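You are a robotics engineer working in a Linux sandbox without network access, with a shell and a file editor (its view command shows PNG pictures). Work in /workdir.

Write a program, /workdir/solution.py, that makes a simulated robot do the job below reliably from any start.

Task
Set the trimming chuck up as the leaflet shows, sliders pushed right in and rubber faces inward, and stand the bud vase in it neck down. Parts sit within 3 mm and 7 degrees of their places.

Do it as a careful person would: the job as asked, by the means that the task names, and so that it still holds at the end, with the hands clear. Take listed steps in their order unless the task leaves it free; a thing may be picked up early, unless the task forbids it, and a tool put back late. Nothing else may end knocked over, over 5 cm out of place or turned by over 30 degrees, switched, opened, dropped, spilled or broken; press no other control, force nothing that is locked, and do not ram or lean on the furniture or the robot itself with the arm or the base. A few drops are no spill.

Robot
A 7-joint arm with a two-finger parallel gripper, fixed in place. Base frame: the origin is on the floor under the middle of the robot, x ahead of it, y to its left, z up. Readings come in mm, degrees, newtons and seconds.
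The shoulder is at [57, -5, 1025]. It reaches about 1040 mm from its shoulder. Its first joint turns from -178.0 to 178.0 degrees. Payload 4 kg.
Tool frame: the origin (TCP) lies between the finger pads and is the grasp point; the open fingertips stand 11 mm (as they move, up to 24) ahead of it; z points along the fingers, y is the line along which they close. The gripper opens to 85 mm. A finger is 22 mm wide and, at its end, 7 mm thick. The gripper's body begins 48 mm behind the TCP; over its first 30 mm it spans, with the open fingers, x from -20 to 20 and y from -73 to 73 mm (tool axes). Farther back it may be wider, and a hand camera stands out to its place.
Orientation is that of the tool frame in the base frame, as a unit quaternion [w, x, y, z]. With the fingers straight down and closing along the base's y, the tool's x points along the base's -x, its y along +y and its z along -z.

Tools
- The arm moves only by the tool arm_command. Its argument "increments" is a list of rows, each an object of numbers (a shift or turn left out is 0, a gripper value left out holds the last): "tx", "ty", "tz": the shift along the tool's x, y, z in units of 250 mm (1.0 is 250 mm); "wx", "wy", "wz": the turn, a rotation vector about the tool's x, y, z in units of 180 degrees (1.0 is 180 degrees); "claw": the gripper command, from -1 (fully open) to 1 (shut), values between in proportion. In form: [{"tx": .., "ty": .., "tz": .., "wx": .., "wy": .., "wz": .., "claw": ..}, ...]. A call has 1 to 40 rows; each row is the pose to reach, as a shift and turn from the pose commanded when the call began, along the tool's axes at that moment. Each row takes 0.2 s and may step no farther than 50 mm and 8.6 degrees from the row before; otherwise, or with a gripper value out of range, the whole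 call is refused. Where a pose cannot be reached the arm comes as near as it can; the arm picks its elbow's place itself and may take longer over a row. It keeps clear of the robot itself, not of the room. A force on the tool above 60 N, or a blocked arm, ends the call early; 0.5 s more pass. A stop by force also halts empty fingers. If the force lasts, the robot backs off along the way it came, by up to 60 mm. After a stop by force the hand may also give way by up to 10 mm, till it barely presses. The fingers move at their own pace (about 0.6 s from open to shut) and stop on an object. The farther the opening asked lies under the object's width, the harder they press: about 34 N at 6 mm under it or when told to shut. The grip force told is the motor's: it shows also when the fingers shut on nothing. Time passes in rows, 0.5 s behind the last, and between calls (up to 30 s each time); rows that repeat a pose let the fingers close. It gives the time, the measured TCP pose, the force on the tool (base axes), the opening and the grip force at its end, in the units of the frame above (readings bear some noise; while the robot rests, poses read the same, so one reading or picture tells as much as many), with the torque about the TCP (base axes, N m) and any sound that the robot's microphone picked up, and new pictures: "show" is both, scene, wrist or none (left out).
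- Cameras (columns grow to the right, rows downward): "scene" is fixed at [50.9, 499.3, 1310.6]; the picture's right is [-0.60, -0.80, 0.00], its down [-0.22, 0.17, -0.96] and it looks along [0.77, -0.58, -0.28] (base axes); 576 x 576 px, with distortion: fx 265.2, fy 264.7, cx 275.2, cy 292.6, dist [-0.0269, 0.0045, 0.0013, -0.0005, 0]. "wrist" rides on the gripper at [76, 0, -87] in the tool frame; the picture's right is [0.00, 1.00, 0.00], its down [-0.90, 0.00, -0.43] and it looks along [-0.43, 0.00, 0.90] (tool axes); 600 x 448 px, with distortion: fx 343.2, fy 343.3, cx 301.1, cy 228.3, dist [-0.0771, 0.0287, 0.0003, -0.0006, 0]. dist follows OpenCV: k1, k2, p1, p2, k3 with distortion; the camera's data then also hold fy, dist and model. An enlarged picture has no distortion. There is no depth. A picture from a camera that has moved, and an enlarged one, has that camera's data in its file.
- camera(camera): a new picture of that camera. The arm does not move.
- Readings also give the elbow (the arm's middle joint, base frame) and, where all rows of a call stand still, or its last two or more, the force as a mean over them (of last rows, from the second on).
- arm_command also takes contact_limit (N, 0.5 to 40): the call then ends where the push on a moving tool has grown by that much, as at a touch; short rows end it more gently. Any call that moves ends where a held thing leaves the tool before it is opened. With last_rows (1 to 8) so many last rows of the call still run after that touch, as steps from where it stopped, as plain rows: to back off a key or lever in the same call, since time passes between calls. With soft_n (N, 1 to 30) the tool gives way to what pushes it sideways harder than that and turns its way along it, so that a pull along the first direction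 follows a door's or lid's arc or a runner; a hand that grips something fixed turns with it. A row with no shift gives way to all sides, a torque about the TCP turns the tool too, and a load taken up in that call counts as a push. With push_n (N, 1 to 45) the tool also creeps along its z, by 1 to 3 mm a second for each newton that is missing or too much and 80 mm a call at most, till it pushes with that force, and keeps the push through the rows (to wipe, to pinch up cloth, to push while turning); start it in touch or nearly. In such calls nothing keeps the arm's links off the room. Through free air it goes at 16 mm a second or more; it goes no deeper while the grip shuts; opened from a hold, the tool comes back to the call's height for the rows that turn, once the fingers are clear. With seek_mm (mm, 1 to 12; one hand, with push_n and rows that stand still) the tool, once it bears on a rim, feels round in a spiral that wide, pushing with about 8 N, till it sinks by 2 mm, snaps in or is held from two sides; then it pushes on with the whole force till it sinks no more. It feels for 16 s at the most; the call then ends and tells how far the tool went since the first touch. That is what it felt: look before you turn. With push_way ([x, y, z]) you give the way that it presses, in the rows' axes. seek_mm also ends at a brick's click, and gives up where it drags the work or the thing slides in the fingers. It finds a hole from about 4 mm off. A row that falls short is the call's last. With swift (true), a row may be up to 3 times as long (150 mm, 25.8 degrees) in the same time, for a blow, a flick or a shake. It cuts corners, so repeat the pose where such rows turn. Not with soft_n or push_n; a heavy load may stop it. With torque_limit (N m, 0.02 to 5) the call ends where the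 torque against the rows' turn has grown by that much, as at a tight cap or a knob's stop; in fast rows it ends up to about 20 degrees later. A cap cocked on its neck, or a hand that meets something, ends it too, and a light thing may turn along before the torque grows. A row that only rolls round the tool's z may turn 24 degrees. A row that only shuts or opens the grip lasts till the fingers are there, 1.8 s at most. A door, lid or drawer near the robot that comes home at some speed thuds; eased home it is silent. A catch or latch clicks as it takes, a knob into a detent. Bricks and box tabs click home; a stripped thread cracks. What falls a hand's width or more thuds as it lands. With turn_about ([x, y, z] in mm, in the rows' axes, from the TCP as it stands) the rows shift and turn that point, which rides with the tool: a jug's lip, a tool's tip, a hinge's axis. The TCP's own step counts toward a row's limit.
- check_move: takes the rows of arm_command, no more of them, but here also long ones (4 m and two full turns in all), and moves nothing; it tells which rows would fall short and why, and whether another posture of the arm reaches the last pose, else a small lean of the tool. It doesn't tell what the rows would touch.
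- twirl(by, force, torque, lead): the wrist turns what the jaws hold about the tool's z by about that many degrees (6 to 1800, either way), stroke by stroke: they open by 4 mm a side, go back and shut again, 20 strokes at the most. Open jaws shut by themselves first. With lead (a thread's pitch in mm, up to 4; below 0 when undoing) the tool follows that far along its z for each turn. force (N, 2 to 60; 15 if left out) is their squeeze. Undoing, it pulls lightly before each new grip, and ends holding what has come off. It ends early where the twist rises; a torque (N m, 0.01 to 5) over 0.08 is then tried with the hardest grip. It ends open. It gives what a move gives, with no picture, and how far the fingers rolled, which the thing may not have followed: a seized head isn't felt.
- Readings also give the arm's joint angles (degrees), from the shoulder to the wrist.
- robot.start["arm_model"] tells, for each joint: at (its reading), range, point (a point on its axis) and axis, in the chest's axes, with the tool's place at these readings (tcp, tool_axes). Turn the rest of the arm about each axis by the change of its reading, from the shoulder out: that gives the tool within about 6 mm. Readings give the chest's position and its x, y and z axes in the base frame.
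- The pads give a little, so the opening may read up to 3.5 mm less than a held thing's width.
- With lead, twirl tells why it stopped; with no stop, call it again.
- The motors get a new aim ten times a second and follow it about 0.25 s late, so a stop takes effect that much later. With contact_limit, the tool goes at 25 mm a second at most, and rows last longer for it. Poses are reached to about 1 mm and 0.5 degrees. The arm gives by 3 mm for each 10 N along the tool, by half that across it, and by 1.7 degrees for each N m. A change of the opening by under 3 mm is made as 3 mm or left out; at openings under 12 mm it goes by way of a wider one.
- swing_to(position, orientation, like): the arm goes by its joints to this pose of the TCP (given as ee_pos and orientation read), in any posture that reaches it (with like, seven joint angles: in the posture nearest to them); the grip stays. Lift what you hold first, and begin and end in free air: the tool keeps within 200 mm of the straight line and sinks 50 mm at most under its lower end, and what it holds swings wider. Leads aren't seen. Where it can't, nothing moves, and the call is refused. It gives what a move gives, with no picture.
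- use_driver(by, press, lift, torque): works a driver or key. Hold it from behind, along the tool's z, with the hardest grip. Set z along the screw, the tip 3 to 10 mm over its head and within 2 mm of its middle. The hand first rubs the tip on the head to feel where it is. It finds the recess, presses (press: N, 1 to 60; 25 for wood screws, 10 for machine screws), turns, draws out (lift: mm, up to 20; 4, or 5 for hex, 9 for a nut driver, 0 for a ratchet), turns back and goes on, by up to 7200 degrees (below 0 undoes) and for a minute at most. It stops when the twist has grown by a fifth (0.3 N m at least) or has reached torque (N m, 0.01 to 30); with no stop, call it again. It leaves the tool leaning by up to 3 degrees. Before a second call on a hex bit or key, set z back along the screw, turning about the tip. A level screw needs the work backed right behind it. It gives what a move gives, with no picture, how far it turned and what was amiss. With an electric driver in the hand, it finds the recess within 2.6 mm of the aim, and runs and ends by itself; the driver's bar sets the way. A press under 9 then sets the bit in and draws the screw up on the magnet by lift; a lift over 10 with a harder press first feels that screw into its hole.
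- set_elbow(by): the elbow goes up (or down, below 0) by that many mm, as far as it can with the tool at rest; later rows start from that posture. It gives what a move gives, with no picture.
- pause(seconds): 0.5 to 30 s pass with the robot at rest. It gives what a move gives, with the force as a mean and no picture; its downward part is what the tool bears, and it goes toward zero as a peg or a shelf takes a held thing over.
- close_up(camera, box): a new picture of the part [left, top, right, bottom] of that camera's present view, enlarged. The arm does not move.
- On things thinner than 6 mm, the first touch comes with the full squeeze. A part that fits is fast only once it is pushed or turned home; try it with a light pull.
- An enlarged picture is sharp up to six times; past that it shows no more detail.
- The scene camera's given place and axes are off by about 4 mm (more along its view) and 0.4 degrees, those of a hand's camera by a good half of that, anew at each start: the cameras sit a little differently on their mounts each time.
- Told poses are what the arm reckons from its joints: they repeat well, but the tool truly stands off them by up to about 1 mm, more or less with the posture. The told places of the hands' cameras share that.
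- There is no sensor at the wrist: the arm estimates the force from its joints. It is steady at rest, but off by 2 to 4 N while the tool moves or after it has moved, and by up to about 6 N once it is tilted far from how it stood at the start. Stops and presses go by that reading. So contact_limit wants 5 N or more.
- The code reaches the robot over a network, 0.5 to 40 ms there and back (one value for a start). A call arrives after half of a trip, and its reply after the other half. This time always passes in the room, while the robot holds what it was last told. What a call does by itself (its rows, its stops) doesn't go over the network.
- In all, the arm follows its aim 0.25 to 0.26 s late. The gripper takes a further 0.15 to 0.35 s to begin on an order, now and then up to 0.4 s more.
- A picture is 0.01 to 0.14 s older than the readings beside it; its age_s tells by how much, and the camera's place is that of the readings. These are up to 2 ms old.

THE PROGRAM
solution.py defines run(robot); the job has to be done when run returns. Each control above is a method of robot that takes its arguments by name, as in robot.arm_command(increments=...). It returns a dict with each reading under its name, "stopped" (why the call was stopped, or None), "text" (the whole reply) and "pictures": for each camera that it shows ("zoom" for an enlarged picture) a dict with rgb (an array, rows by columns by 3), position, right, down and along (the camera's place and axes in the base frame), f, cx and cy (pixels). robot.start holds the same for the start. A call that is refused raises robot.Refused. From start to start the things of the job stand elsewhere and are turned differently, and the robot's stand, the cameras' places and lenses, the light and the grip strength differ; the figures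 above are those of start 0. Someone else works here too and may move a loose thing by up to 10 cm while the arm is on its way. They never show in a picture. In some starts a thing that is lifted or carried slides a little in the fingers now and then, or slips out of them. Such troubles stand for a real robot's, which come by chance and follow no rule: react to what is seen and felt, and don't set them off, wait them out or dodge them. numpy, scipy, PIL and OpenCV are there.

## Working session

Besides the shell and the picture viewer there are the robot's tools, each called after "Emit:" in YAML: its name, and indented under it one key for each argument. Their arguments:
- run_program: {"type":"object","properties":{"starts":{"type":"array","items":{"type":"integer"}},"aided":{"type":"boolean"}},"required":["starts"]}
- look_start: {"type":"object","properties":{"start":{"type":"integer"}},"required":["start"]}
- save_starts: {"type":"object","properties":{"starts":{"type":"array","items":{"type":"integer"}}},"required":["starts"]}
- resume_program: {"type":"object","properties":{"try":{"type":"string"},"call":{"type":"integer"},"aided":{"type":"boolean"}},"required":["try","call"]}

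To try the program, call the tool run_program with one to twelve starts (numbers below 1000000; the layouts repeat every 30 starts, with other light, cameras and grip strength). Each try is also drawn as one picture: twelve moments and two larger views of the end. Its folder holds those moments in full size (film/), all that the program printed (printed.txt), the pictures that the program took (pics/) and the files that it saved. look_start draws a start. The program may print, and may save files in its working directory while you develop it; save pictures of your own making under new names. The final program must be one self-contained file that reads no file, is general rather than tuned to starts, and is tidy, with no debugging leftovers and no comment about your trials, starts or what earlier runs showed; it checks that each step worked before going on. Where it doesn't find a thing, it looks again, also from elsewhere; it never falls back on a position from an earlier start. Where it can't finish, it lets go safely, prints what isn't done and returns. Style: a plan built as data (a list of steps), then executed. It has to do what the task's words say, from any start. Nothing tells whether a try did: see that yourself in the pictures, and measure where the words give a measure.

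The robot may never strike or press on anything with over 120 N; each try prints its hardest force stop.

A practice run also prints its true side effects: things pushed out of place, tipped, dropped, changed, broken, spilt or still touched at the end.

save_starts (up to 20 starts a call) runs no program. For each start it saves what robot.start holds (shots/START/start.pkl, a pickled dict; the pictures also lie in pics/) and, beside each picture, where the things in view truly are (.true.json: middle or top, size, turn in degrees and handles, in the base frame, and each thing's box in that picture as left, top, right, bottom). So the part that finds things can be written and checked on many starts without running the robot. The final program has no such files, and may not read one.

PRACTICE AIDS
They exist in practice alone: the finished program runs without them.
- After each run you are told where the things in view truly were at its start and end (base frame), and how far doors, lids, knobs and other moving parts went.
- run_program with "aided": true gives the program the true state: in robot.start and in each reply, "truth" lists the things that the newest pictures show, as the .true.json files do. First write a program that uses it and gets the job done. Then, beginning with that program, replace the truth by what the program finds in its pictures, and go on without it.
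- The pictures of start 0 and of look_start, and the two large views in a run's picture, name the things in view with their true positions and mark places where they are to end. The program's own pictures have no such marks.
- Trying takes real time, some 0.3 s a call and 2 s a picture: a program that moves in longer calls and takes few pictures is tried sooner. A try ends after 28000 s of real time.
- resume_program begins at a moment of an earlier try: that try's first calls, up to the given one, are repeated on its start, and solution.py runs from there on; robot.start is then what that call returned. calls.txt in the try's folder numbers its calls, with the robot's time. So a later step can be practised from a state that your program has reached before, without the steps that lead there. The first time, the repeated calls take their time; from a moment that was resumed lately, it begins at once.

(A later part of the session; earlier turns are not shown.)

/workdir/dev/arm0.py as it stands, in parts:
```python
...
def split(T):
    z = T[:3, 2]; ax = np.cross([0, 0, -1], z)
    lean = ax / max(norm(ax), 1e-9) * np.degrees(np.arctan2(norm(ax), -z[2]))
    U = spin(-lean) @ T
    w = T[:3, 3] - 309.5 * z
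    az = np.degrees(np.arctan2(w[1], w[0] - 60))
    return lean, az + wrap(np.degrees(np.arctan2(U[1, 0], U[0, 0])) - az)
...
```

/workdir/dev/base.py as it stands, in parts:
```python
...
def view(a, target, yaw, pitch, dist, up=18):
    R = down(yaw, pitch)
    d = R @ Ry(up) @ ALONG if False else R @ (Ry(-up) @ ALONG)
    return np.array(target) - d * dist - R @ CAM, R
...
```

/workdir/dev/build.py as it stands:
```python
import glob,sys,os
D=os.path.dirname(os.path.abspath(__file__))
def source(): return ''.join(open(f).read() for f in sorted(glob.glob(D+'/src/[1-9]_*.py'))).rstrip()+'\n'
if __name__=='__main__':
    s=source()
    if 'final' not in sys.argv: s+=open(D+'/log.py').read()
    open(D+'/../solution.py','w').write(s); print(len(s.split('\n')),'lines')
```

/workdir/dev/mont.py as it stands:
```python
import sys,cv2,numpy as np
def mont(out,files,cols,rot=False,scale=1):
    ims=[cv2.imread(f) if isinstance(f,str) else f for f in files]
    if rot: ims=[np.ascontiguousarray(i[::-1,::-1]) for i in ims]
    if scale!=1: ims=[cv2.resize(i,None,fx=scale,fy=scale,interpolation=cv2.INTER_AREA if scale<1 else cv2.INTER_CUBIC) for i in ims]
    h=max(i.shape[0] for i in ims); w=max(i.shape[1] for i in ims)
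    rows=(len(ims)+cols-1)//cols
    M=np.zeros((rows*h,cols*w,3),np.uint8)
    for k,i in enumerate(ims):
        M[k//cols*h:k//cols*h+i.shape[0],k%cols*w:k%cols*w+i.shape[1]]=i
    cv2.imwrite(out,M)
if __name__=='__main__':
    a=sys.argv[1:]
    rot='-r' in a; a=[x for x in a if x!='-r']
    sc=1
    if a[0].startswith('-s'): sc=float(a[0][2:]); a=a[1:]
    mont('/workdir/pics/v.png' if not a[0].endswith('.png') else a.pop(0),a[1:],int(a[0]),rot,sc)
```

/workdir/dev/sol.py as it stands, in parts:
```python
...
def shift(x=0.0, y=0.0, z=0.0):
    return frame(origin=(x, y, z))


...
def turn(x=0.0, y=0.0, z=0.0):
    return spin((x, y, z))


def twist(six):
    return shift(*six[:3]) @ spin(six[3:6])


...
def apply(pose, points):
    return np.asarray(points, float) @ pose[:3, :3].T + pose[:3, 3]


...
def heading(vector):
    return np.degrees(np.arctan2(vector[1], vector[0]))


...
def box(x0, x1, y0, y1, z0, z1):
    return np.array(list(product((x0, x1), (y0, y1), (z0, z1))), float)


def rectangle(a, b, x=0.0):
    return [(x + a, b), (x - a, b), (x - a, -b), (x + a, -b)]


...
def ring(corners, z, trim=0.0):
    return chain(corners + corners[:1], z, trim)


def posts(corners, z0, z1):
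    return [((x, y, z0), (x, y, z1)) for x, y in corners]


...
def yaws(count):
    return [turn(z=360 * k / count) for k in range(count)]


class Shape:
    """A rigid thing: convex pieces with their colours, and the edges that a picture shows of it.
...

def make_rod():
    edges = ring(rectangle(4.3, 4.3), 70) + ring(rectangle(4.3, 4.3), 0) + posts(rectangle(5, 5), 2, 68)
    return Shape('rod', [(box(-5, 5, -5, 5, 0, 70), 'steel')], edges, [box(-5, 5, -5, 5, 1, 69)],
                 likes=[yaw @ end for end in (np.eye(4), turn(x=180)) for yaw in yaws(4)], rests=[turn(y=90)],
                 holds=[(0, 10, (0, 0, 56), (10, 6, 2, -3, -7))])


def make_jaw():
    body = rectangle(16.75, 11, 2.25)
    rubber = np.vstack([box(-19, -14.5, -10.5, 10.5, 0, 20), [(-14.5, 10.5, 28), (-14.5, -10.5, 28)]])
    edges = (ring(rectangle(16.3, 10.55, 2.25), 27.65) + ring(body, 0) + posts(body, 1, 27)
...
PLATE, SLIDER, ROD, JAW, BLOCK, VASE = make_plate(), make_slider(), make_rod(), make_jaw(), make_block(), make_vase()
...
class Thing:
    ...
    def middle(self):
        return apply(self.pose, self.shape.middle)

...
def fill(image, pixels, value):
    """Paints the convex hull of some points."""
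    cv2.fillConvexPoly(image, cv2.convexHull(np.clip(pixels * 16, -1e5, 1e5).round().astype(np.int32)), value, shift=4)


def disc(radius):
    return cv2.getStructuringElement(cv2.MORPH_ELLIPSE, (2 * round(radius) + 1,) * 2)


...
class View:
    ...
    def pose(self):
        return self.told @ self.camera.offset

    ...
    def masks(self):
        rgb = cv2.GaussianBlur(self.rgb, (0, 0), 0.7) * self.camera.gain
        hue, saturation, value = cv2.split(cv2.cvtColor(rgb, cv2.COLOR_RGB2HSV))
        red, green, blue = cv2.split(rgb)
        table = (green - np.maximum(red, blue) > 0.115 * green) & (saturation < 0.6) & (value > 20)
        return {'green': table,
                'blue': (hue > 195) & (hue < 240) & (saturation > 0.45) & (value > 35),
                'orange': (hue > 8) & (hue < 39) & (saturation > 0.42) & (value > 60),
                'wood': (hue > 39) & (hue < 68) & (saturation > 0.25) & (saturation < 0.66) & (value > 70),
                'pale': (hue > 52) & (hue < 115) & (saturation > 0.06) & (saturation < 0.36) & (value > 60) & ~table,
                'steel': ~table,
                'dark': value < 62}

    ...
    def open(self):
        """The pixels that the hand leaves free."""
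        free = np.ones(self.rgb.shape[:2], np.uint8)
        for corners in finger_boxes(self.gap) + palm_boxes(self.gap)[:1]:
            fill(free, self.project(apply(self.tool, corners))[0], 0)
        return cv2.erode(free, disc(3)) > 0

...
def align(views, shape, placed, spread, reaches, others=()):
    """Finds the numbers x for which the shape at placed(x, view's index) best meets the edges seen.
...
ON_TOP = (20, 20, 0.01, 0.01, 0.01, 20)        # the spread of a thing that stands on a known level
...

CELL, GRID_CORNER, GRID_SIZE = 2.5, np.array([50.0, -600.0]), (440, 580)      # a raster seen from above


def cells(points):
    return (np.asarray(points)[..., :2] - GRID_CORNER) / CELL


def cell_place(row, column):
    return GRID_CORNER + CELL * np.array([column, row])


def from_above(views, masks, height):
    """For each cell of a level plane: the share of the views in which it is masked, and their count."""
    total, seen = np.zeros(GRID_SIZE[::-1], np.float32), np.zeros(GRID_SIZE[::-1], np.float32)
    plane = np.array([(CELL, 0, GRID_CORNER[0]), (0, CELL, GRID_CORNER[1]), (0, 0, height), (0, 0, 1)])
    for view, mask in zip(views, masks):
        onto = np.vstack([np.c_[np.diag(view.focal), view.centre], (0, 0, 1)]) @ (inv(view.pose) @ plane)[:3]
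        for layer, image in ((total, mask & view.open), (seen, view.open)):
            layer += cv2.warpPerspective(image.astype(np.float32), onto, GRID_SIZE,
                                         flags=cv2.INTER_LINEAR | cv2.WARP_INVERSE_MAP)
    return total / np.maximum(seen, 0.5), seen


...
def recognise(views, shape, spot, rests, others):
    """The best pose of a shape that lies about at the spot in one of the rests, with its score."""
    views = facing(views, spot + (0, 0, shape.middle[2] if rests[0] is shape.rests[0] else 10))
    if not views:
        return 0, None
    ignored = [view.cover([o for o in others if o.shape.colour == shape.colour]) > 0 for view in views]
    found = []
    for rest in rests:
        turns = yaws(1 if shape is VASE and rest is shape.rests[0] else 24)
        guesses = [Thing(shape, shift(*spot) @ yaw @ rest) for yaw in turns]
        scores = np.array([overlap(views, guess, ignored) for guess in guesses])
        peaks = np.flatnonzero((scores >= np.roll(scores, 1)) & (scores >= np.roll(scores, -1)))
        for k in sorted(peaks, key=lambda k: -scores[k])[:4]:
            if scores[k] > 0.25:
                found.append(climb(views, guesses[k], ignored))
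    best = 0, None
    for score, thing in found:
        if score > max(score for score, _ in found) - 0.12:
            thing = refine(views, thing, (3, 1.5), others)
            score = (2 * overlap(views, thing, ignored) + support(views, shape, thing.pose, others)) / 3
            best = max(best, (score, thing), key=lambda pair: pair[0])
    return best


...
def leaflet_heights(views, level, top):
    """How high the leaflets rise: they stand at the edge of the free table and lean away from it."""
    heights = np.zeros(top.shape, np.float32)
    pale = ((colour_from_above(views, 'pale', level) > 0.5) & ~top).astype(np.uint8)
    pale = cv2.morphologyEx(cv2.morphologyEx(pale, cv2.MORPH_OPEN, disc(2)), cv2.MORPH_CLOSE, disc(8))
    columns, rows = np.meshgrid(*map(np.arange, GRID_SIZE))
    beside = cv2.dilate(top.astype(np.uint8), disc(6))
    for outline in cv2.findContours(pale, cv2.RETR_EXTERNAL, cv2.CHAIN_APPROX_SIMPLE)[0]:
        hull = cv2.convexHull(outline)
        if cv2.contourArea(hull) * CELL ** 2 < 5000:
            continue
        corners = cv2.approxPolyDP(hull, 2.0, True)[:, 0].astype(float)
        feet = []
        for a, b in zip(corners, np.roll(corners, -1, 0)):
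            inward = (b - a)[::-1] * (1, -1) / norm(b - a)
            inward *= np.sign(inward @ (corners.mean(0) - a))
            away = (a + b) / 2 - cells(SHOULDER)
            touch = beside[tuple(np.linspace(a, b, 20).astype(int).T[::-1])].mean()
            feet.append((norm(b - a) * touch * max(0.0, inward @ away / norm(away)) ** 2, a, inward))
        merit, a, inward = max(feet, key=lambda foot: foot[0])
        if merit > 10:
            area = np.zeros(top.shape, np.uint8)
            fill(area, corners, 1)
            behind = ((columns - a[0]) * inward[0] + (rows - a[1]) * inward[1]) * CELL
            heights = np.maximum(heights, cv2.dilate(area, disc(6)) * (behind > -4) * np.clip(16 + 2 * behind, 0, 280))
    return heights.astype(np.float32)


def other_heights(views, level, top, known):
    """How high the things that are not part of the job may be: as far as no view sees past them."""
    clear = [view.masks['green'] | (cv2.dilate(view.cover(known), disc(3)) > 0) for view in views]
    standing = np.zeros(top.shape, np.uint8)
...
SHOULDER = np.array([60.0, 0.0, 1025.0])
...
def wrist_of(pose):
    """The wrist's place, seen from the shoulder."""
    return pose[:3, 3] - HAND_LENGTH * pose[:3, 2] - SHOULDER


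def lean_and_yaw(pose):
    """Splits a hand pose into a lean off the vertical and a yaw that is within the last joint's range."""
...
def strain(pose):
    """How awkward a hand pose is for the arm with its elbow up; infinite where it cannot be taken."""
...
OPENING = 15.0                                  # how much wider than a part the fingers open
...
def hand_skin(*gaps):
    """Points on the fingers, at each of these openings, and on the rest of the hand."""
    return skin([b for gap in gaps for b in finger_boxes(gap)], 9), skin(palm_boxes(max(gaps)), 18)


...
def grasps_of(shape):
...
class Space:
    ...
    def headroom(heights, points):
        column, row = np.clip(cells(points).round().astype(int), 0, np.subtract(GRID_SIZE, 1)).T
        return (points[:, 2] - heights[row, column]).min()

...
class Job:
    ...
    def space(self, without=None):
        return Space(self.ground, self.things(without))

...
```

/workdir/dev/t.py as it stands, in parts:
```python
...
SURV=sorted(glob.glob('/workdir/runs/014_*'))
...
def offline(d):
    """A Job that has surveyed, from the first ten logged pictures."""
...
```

```bash
cd /workdir/dev; cat > ed.py <<'EOF'
import glob
def sub(old,new,count=1):
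    fs=[f for f in glob.glob('/workdir/dev/src/[1-9]_*.py') if old in open(f).read()]
    assert len(fs)==1,(len(fs),old[:80]); s=open(fs[0]).read(); assert count!=1 or s.count(old)==1,(s.count(old),old[:80])
    open(fs[0],'w').write(s.replace(old,new))
def fn(name,new):
    """Replaces a function or method."""
    import re
    hit=[]
    for f in glob.glob('/workdir/dev/src/[1-9]_*.py'):
        s=open(f).read()
        for m in re.finditer(r'^( *)def %s\('%name,s,re.M): hit.append((f,s,m))
    assert len(hit)==1,(name,len(hit)); f,s,m=hit[0]; ind=len(m[1])
    lines=s[m.start():].split('\n'); n=1
    while n<len(lines) and (not lines[n].strip() or len(lines[n])-len(lines[n].lstrip())>ind): n+=1
    while not lines[n-1].strip(): n-=1
    rest='\n'.join(lines[n:])
    open(f,'w').write(s[:m.start()]+(new.strip('\n')+'\n'+rest if new else rest.lstrip('\n')))
EOF
python3 - <<'EOF'
from ed import *
fn('make_rod','''
def make_rod():
    edges = posts(rectangle(5, 5), 2, 68)
    for half, z in ((4, 0), (5, 1), (5, 69), (4, 70)):
        edges += ring(rectangle(half, half), z)
    solid = np.vstack([box(-5, 5, -5, 5, 1, 69), box(-4, 4, -4, 4, 0, 70)])
    return Shape('rod', [(box(-5, 5, -5, 5, 0, 70), 'steel')], edges, [solid],
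                 likes=[yaw @ end for end in (np.eye(4), turn(x=180)) for yaw in yaws(4)], rests=[turn(y=90)],
                 holds=[(0, 10, (0, 0, 56), (10, 6, 2, -3, -7))])
''')
sub("(saturation < 0.6) & (value > 20)","(saturation < 0.6) & (value > 40)")
fn('refine','''
def refine(views, thing, reaches, others=(), spread=ON_TOP, pivot=None):
    """The thing as fitted to the edges seen; it may shift along and turn about the pivot's axes."""
    pivot = shift(*thing.middle) if pivot is None else pivot
    rest = inv(pivot) @ thing.pose
    x = align(views, thing.shape, lambda x, _: pivot @ twist(x) @ rest, spread, reaches, others)
    return Thing(thing.shape, pivot @ twist(x) @ rest)
''')
sub('''def from_above(views, masks, height):
    """For each cell of a level plane: the share of the views in which it is masked, and their count."""''','''def from_above(views, masks, height, slope=(0, 0)):
    """For each cell of a plane: the share of the views in which it is masked, and their count."""''')
sub("(0, 0, height), (0, 0, 1)])","(*slope, height), (0, 0, 1)])")
sub("thing = refine(views, thing, (3, 1.5), others)\n            score = (2","thing = refine(views, thing, (3, 1.5), others, (20, 20, 5, 0.01, 0.01, 20) if shape is VASE else ON_TOP)\n            score = (2")
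sub('''            area = np.zeros(top.shape, np.uint8)
            fill(area, corners, 1)
            behind = ((columns - a[0]) * inward[0] + (rows - a[1]) * inward[1]) * CELL
            heights = np.maximum(heights, cv2.dilate(area, disc(6)) * (behind > -4) * np.clip(16 + 2 * behind, 0, 280))
''','''            area = np.zeros(top.shape, np.uint8)
            fill(area, corners, 1)
            behind, along = (((columns - a[0]) * x + (rows - a[1]) * y) * CELL for x, y in (inward, inward[::-1] * (1, -1)))
            sheet = from_above(views, [view.masks['pale'] for view in views], level + LEAFLET_SLOPE * behind[0, 0],
                               LEAFLET_SLOPE * CELL * inward)[0] > 0.5
            span = along[(cv2.morphologyEx(area * sheet, cv2.MORPH_OPEN, disc(1)) > 0) & (behind < 60)]
            if len(span):
                inside = (along > span.min() - 4) & (along < span.max() + 4) & (behind > -4) & (behind < 200)
                heights = np.maximum(heights, inside * np.clip(12 + LEAFLET_SLOPE * behind, 0, 280))
''')
sub("def cells(points):","LEAFLET_SLOPE = 2.0\n\n\ndef cells(points):")
sub("# a raster seen from above\n\n\nLEAFLET","# a raster seen from above\nLEAFLET")
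EOF
(python3 t4.py 0 6 > /tmp/o1 2>&1 & python3 t4.py 6 12 > /tmp/o2 2>&1; wait); cat /tmp/o1 /tmp/o2; python3 mont.py -s0.75 ../pics/a.png 4 /tmp/m??.png
```

```text
31 z739.6 p1.3/0 b1.3/0 r1.1/0 r1.3/0 r1.4/0 s1.2/1 s0.4/1 s0.9/2 j1.4/0 j0.7/1 j1.1/0 v1.2/0 False 0 t21
     s20:0/0.0 s20:0/0.0 s20:0/0.9 r10:0/0.0 r10:0/0.0 r10:0/0.0 j22:0/0.0 j22:0/0.0 j38:15/3.6 v56:0/0.0 t26
36 z739.6 p0.8/0 b0.8/0 r0.8/0 r0.8/0 r1.0/0 s1.2/1 s0.7/1 s0.9/2 j0.6/0 j0.5/1 j0.9/0 v1.2/7 False 0 t23
     s20:0/0.0 s20:0/0.3 s20:0/0.4 r10:0/0.0 r10:0/0.0 r10:0/0.0 j22:0/0.0 j22:0/0.7 j22:0/0.9 v56:0/0.0 t28
37 z739.6 p1.7/0 b1.1/0 r1.8/0 r1.1/0 r1.4/0 s1.2/2 s0.5/0 s1.3/1 j1.1/1 j1.1/0 j0.6/1 v1.4/4 False 0 t23
     s20:0/0.4 s20:0/0.0 s20:0/0.3 r10:0/0.0 r10:0/0.0 r10:0/0.0 j22:0/0.0 j22:0/0.1 j22:0/1.3 v56:0/0.0 t29
45 z739.7 p0.6/0 b0.9/0 r0.5/0 r0.9/0 r0.5/0 s1.3/1 s1.1/1 s1.3/1 j0.9/3 j1.2/0 j1.0/1 v0.8/3 False 0 t22
     s20:15/0.7 s20:0/0.0 s20:15/0.7 r10:0/0.0 r10:0/0.0 r10:0/0.0 j22:0/0.6 j22:0/0.0 j38:30/2.0 v56:0/0.0 t27
46 z740.5 p0.7/0 b0.8/0 r0.8/0 r0.8/0 r0.5/0 s0.8/0 s0.5/1 s0.9/1 j1.0/0 j0.6/1 j0.5/1 v1.7/3 False 0 t21
     s20:15/0.7 s20:15/0.8 s32:45/4.0 r10:15/0.4 r10:15/0.5 r10:0/0.0 j22:15/0.7 j22:15/0.9 j38:30/2.2P j22:15/0.4 v56:15/0.4 t28
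48 z739.6 p1.0/0 b1.6/0 r1.3/0 r1.6/0 s1.5/0 s1.8/1 s1.9/0 j2.2/0 j1.7/1 j2.1/1 v1.4/7 True 0 t41
     s20:0/0.0 s20:0/0.3 s20:15/1.4 r10:0/0.0 r10:0/0.0 no loose rod is in sight j22:0/0.0 j22:0/0.0 j22:15/1.3 v56:0/0.0 t44
49 z739.9 p0.7/0 b0.6/0 r0.8/0 r0.6/0 r0.2/0 s0.8/1 s0.3/0 s0.6/1 j0.6/0 j0.8/0 j1.0/1 v1.0/7 False 0 t21
     s20:0/0.0 s20:0/0.0 s20:0/0.5 r10:0/0.0 r10:0/0.0 r10:0/0.0 j22:0/0.0 j22:0/0.4 j22:0/0.0 v56:0/0.0 t28
50 z739.3 p0.9/1 b0.8/0 r1.1/0 r0.8/0 r1.0/0 s1.1/0 s0.8/2 s1.0/0 j1.3/0 j0.7/1 j0.8/3 v1.2/4 False 0 t20
     s20:0/0.0 s20:0/0.0 s20:0/1.0 r10:0/0.0 r10:0/0.0 r10:0/0.0 j22:0/0.0 j22:0/0.0 j22:0/0.0 v56:0/0.0 t26
53 z739.8 p0.8/0 b1.0/0 r1.5/0 r1.0/0 r1.5/0 s1.5/0 s1.5/1 s1.3/0 j1.2/1 j0.9/0 j1.4/0 v0.9/7 False 0 t20
     s20:0/0.0 s20:0/0.0 s20:0/0.0 r10:0/0.0 r10:0/0.0 r10:0/0.0 j22:0/0.0 j22:0/0.0 j38:15/1.6 v56:15/0.4 t26
58 z738.9 p1.7/0 b1.4/0 r1.4/0 r1.4/0 r1.4/0 s1.5/1 s1.6/0 s1.2/0 j1.4/1 j1.7/1 j1.7/1 v1.5/7 False 0 t20
     s20:0/0.0 s20:0/0.0 s20:15/1.0 r10:0/0.0 r10:0/0.0 r10:0/0.0 j22:0/0.0 j22:0/0.1 no jaw can be reached v56:15/0.4 t27
60 z739.1 p1.1/0 b0.9/0 r1.2/0 r0.9/0 r1.2/0 s1.4/2 s1.3/2 s1.2/0 j0.9/0 j1.3/0 j1.3/0 v1.0/3 False 0 t19
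     s20:15/0.7 s20:15/0.7 s32:45/3.0 r10:15/0.4 r10:0/0.0 r10:0/0.0 j22:15/0.8 j22:0/0.0 j38:15/1.6 v56:0/0.3 t23
89 z739.3 p1.3/1 b1.5/0 r1.5/0 r1.5/0 r1.5/0 s0.9/2 s1.2/1 s1.2/1 j1.0/0 j1.0/0 j1.4/2 v1.7/4 False 0 t21
     s20:0/0.0 s20:0/0.0 s20:0/0.0 r10:0/0.0 r10:0/0.0 r10:0/0.0 j22:0/0.0 j22:0/0.4 j22:15/1.2 v56:0/0.0 t25
```

View /workdir/pics/a.png

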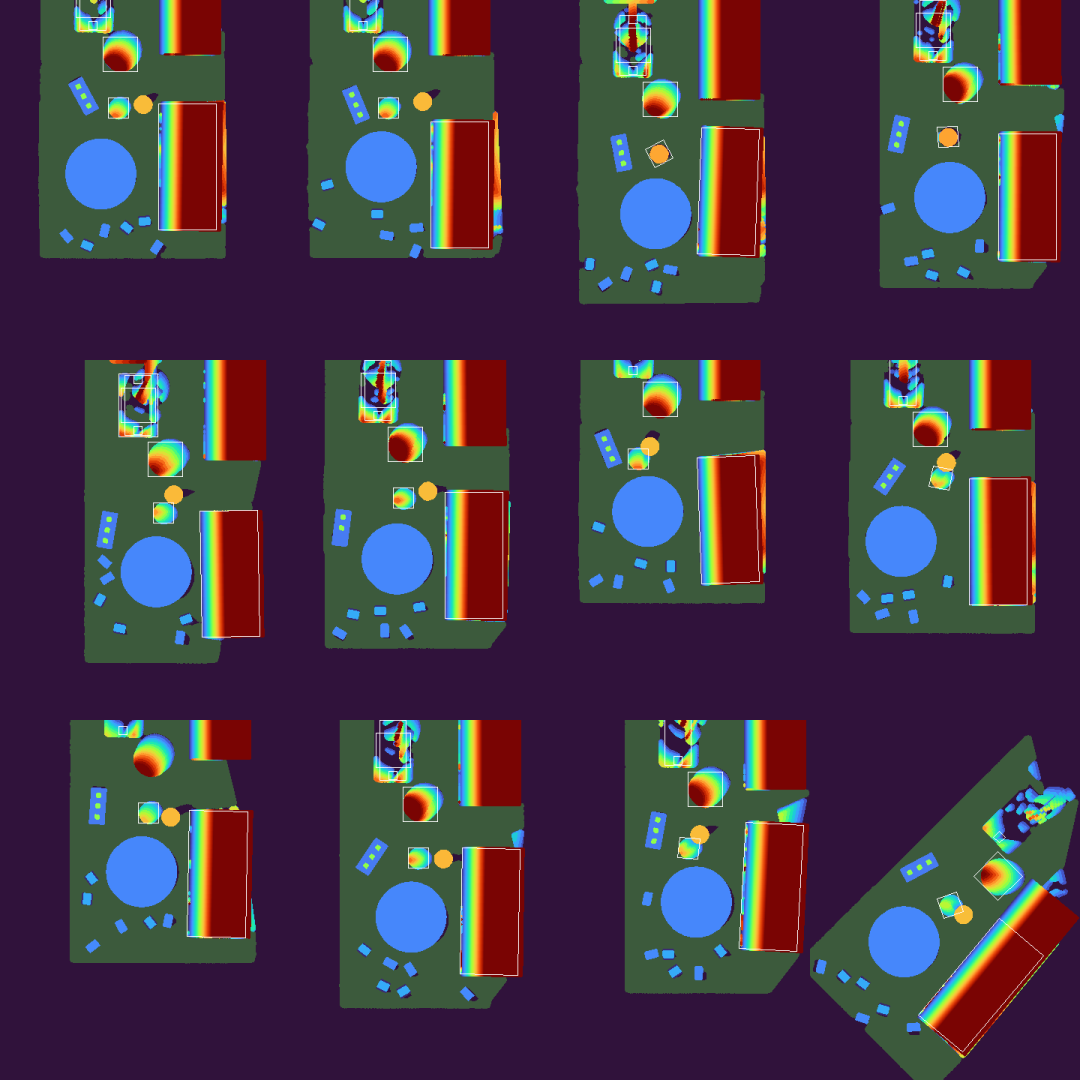

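```bash
cd /workdir/dev; python3 - <<'EOF'
from t import *
sol.VERB=False
job,V,T=offline([d for d in SURV if d.endswith('58')][0])
j=max((t for t in job.loose if t.shape is JAW),key=lambda t:t.middle[0]); print(j.middle,heading(j.pose[:,0]),heading(j.middle-SHOULDER))
sp=job.space(j)
for g in grasps_of(JAW):
    h=j.pose@g.pose
    if h[2,2]>0.05 or norm(wrist_of(h))>760 or g.cost not in(0,1.2,.7,1.9): continue
    f,p=(apply(h,x) for x in hand_skin(g.width,g.width+OPENING))
    print(g.width,g.cost,'lean %.0f span %.0f strain %.1f %.1f'%(np.degrees(np.arccos(-h[2,2])),norm(wrist_of(h)),strain(h),strain(shift(z=55)@h)),'room %.1f %.1f'%(sp.headroom(sp.tight,f),sp.headroom(sp.fair,p)),'roll %.0f'%(lean_and_yaw(h)[1]-heading(wrist_of(h))))
EOF
grep -A14 '^== 28' ../truth.txt | grep -E 'jaw|slider'; python3 - <<'EOF'
import re,numpy as np
k=0
for l in open('/workdir/truth.txt'):
    if l.startswith('=='): k=int(l.split()[1]); continue
    m=re.match(r'\s+(.*?) (\[.*?\]) (\[.*?\]) (\S+)',l); c=eval(m[2])
    if m[1] in('chuck jaw','chuck slider','upturned bud vase','square rod') and np.hypot(c[0]-60,c[1])>800: print(k,m[1],c[:2],round(np.hypot(c[0]-60,c[1])),'rel yaw',round((float(m[4])-np.degrees(np.arctan2(c[1],c[0]-60))+90)%180-90))
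EOF
```

```text
[855.63 410.21 752.93] -132.83801930112728 27.27486839090374
22 0.0 lean 90 span 655 strain inf inf room -73.9 -181.0 roll -149
22 0.7 lean 90 span 649 strain inf inf room -68.9 -181.0 roll -149
22 0.0 lean 75 span 634 strain inf inf room -66.4 -159.0 roll -150
22 0.7 lean 75 span 627 strain inf inf room -59.3 -156.9 roll -149
22 0.0 lean 60 span 643 strain inf inf room -58.5 -128.5 roll -151
22 0.7 lean 60 span 637 strain inf inf room -49.4 -133.2 roll -151
22 0.0 lean 45 span 681 strain 1.1 0.9 room -50.6 -106.9 roll -153
22 0.7 lean 45 span 676 strain 1.1 0.9 room -39.8 -101.3 roll -153
22 0.0 lean 30 span 741 strain inf inf room -36.6 -66.4 roll -156
22 0.7 lean 30 span 738 strain inf inf room -36.3 -69.5 roll -156
22 0.0 lean 30 span 741 strain inf inf room -36.6 -66.4 roll 24
22 0.7 lean 30 span 738 strain inf inf room -36.3 -69.5 roll 24
22 0.0 lean 45 span 681 strain 0.1 0.0 room -50.6 -106.9 roll 27
22 0.7 lean 45 span 676 strain 0.2 0.0 room -39.8 -101.3 roll 27
22 0.0 lean 60 span 643 strain inf inf room -58.5 -128.5 roll 29
22 0.7 lean 60 span 637 strain inf inf room -49.4 -133.2 roll 29
22 0.0 lean 75 span 634 strain inf inf room -66.4 -159.0 roll 30
22 0.7 lean 75 span 627 strain inf inf room -59.3 -156.9 roll 31
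22 0.0 lean 90 span 655 strain inf inf room -73.9 -181.0 roll 31
22 0.7 lean 90 span 649 strain inf inf room -68.9 -181.0 roll 31
    chuck jaw [856.0, 409.0, 754.0] [38.0, 22.0, 28.0] -132.0 0 [740.0, 768.0]
    chuck jaw [667.0, 329.0, 754.0] [38.0, 22.0, 28.0] 57.0 0 [740.0, 768.0]
    chuck jaw [600.0, 309.0, 754.0] [38.0, 22.0, 28.0] 29.0 0 [740.0, 768.0]
    chuck slider [577.0, 384.0, 758.0] [32.0, 30.0, 36.0] -154.0 0 [740.0, 776.0]
    chuck slider [514.0, 265.0, 758.0] [32.0, 30.0, 36.0] -143.0 0 [740.0, 776.0]
    chuck slider [645.0, 402.0, 758.0] [32.0, 30.0, 36.0] 149.0 0 [740.0, 776.0]
    chuck jaw [237.0, 322.0, 754.0] [38.0, 22.0, 28.0] -75.0 0 [740.0, 768.0]
    chuck jaw [374.0, 493.0, 754.0] [38.0, 22.0, 28.0] 19.0 0 [740.0, 768.0]
2 chuck slider [782.0, 389.0] 820 rel yaw 0
8 chuck jaw [762.0, 415.0] 815 rel yaw 68
11 chuck jaw [805.0, 304.0] 805 rel yaw 15
16 chuck jaw [799.0, 424.0] 852 rel yaw 68
16 chuck slider [819.0, 363.0] 841 rel yaw -47
21 chuck jaw [764.0, 402.0] 811 rel yaw 56
28 chuck jaw [856.0, 409.0] 895 rel yaw 21
```

```bash
cd /workdir/dev; python3 - <<'EOF'
from t import *
sol.VERB=False
job,V,T=offline([d for d in SURV if d.endswith('58')][0])
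j=max((t for t in job.loose if t.shape is JAW),key=lambda t:t.middle[0])
sp=job.space(j)
for s in (-10,-20,-25,-30,-35,-40,-50,-60):
  for g in grasps_of(JAW):
    P=shift(*j.middle)@turn(z=s)@shift(*-j.middle)@j.pose; h=P@g.pose
    if h[2,2]>0.05 or strain(h)>5 or g.cost not in(0,1.2,.7,1.9) or abs(lean_and_yaw(h)[1]-heading(wrist_of(h)))>100: continue
    f,p=(apply(h,x) for x in hand_skin(g.width,g.width+OPENING+8))
    print(s,g.width,g.cost,'lean %.0f span %.0f strain %.1f'%(np.degrees(np.arccos(-h[2,2])),norm(wrist_of(h)),strain(h)),'room %.1f %.1f %.1f'%(sp.headroom(sp.tight,f),sp.headroom(sp.fair,p),sp.headroom(sp.tight,p)))
print([o for o in T if o['name']=='leaflet'])
H=job.ground-job.level; r,c=np.nonzero((H>100)&(np.arange(580)[:,None]>300)); print(cell_place(r.max(),c.min()))
EOF
```

```text
-10 22 0.0 lean 45 span 667 strain 1.0 room -39.7 -116.9 -106.9
-10 22 0.7 lean 45 span 661 strain 1.0 room -28.5 -113.5 -91.8
-30 22 0.0 lean 45 span 667 strain 1.0 room 0.5 -30.3 -10.3
-30 22 0.7 lean 45 span 662 strain 1.0 room 6.9 -25.2 4.8
-35 22 0.0 lean 45 span 673 strain 0.6 room 1.3 -0.9 9.1
-35 22 0.7 lean 45 span 668 strain 0.6 room 6.9 4.8 48.6
-40 22 0.0 lean 45 span 682 strain 0.1 room 1.3 -0.9 43.0
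-40 22 0.7 lean 45 span 676 strain 0.2 room 6.9 48.6 48.6
-50 22 0.0 lean 45 span 704 strain 0.2 room 1.3 43.0 43.0
-50 22 0.7 lean 45 span 699 strain 0.0 room 6.9 48.6 48.6
-60 22 0.0 lean 60 span 710 strain 0.4 room 1.0 15.5 15.5
-60 22 0.7 lean 60 span 705 strain 0.2 room 5.0 19.5 19.5
[{'name': 'leaflet', 'centre': [933.0, 139.0, 873.0], 'size': [420.0, 193.0, 265.0], 'yaw': -89.0, 'tilt': 0, 'foot_top_z': [740.0, 1005.0]}]
[835.  352.5]
```

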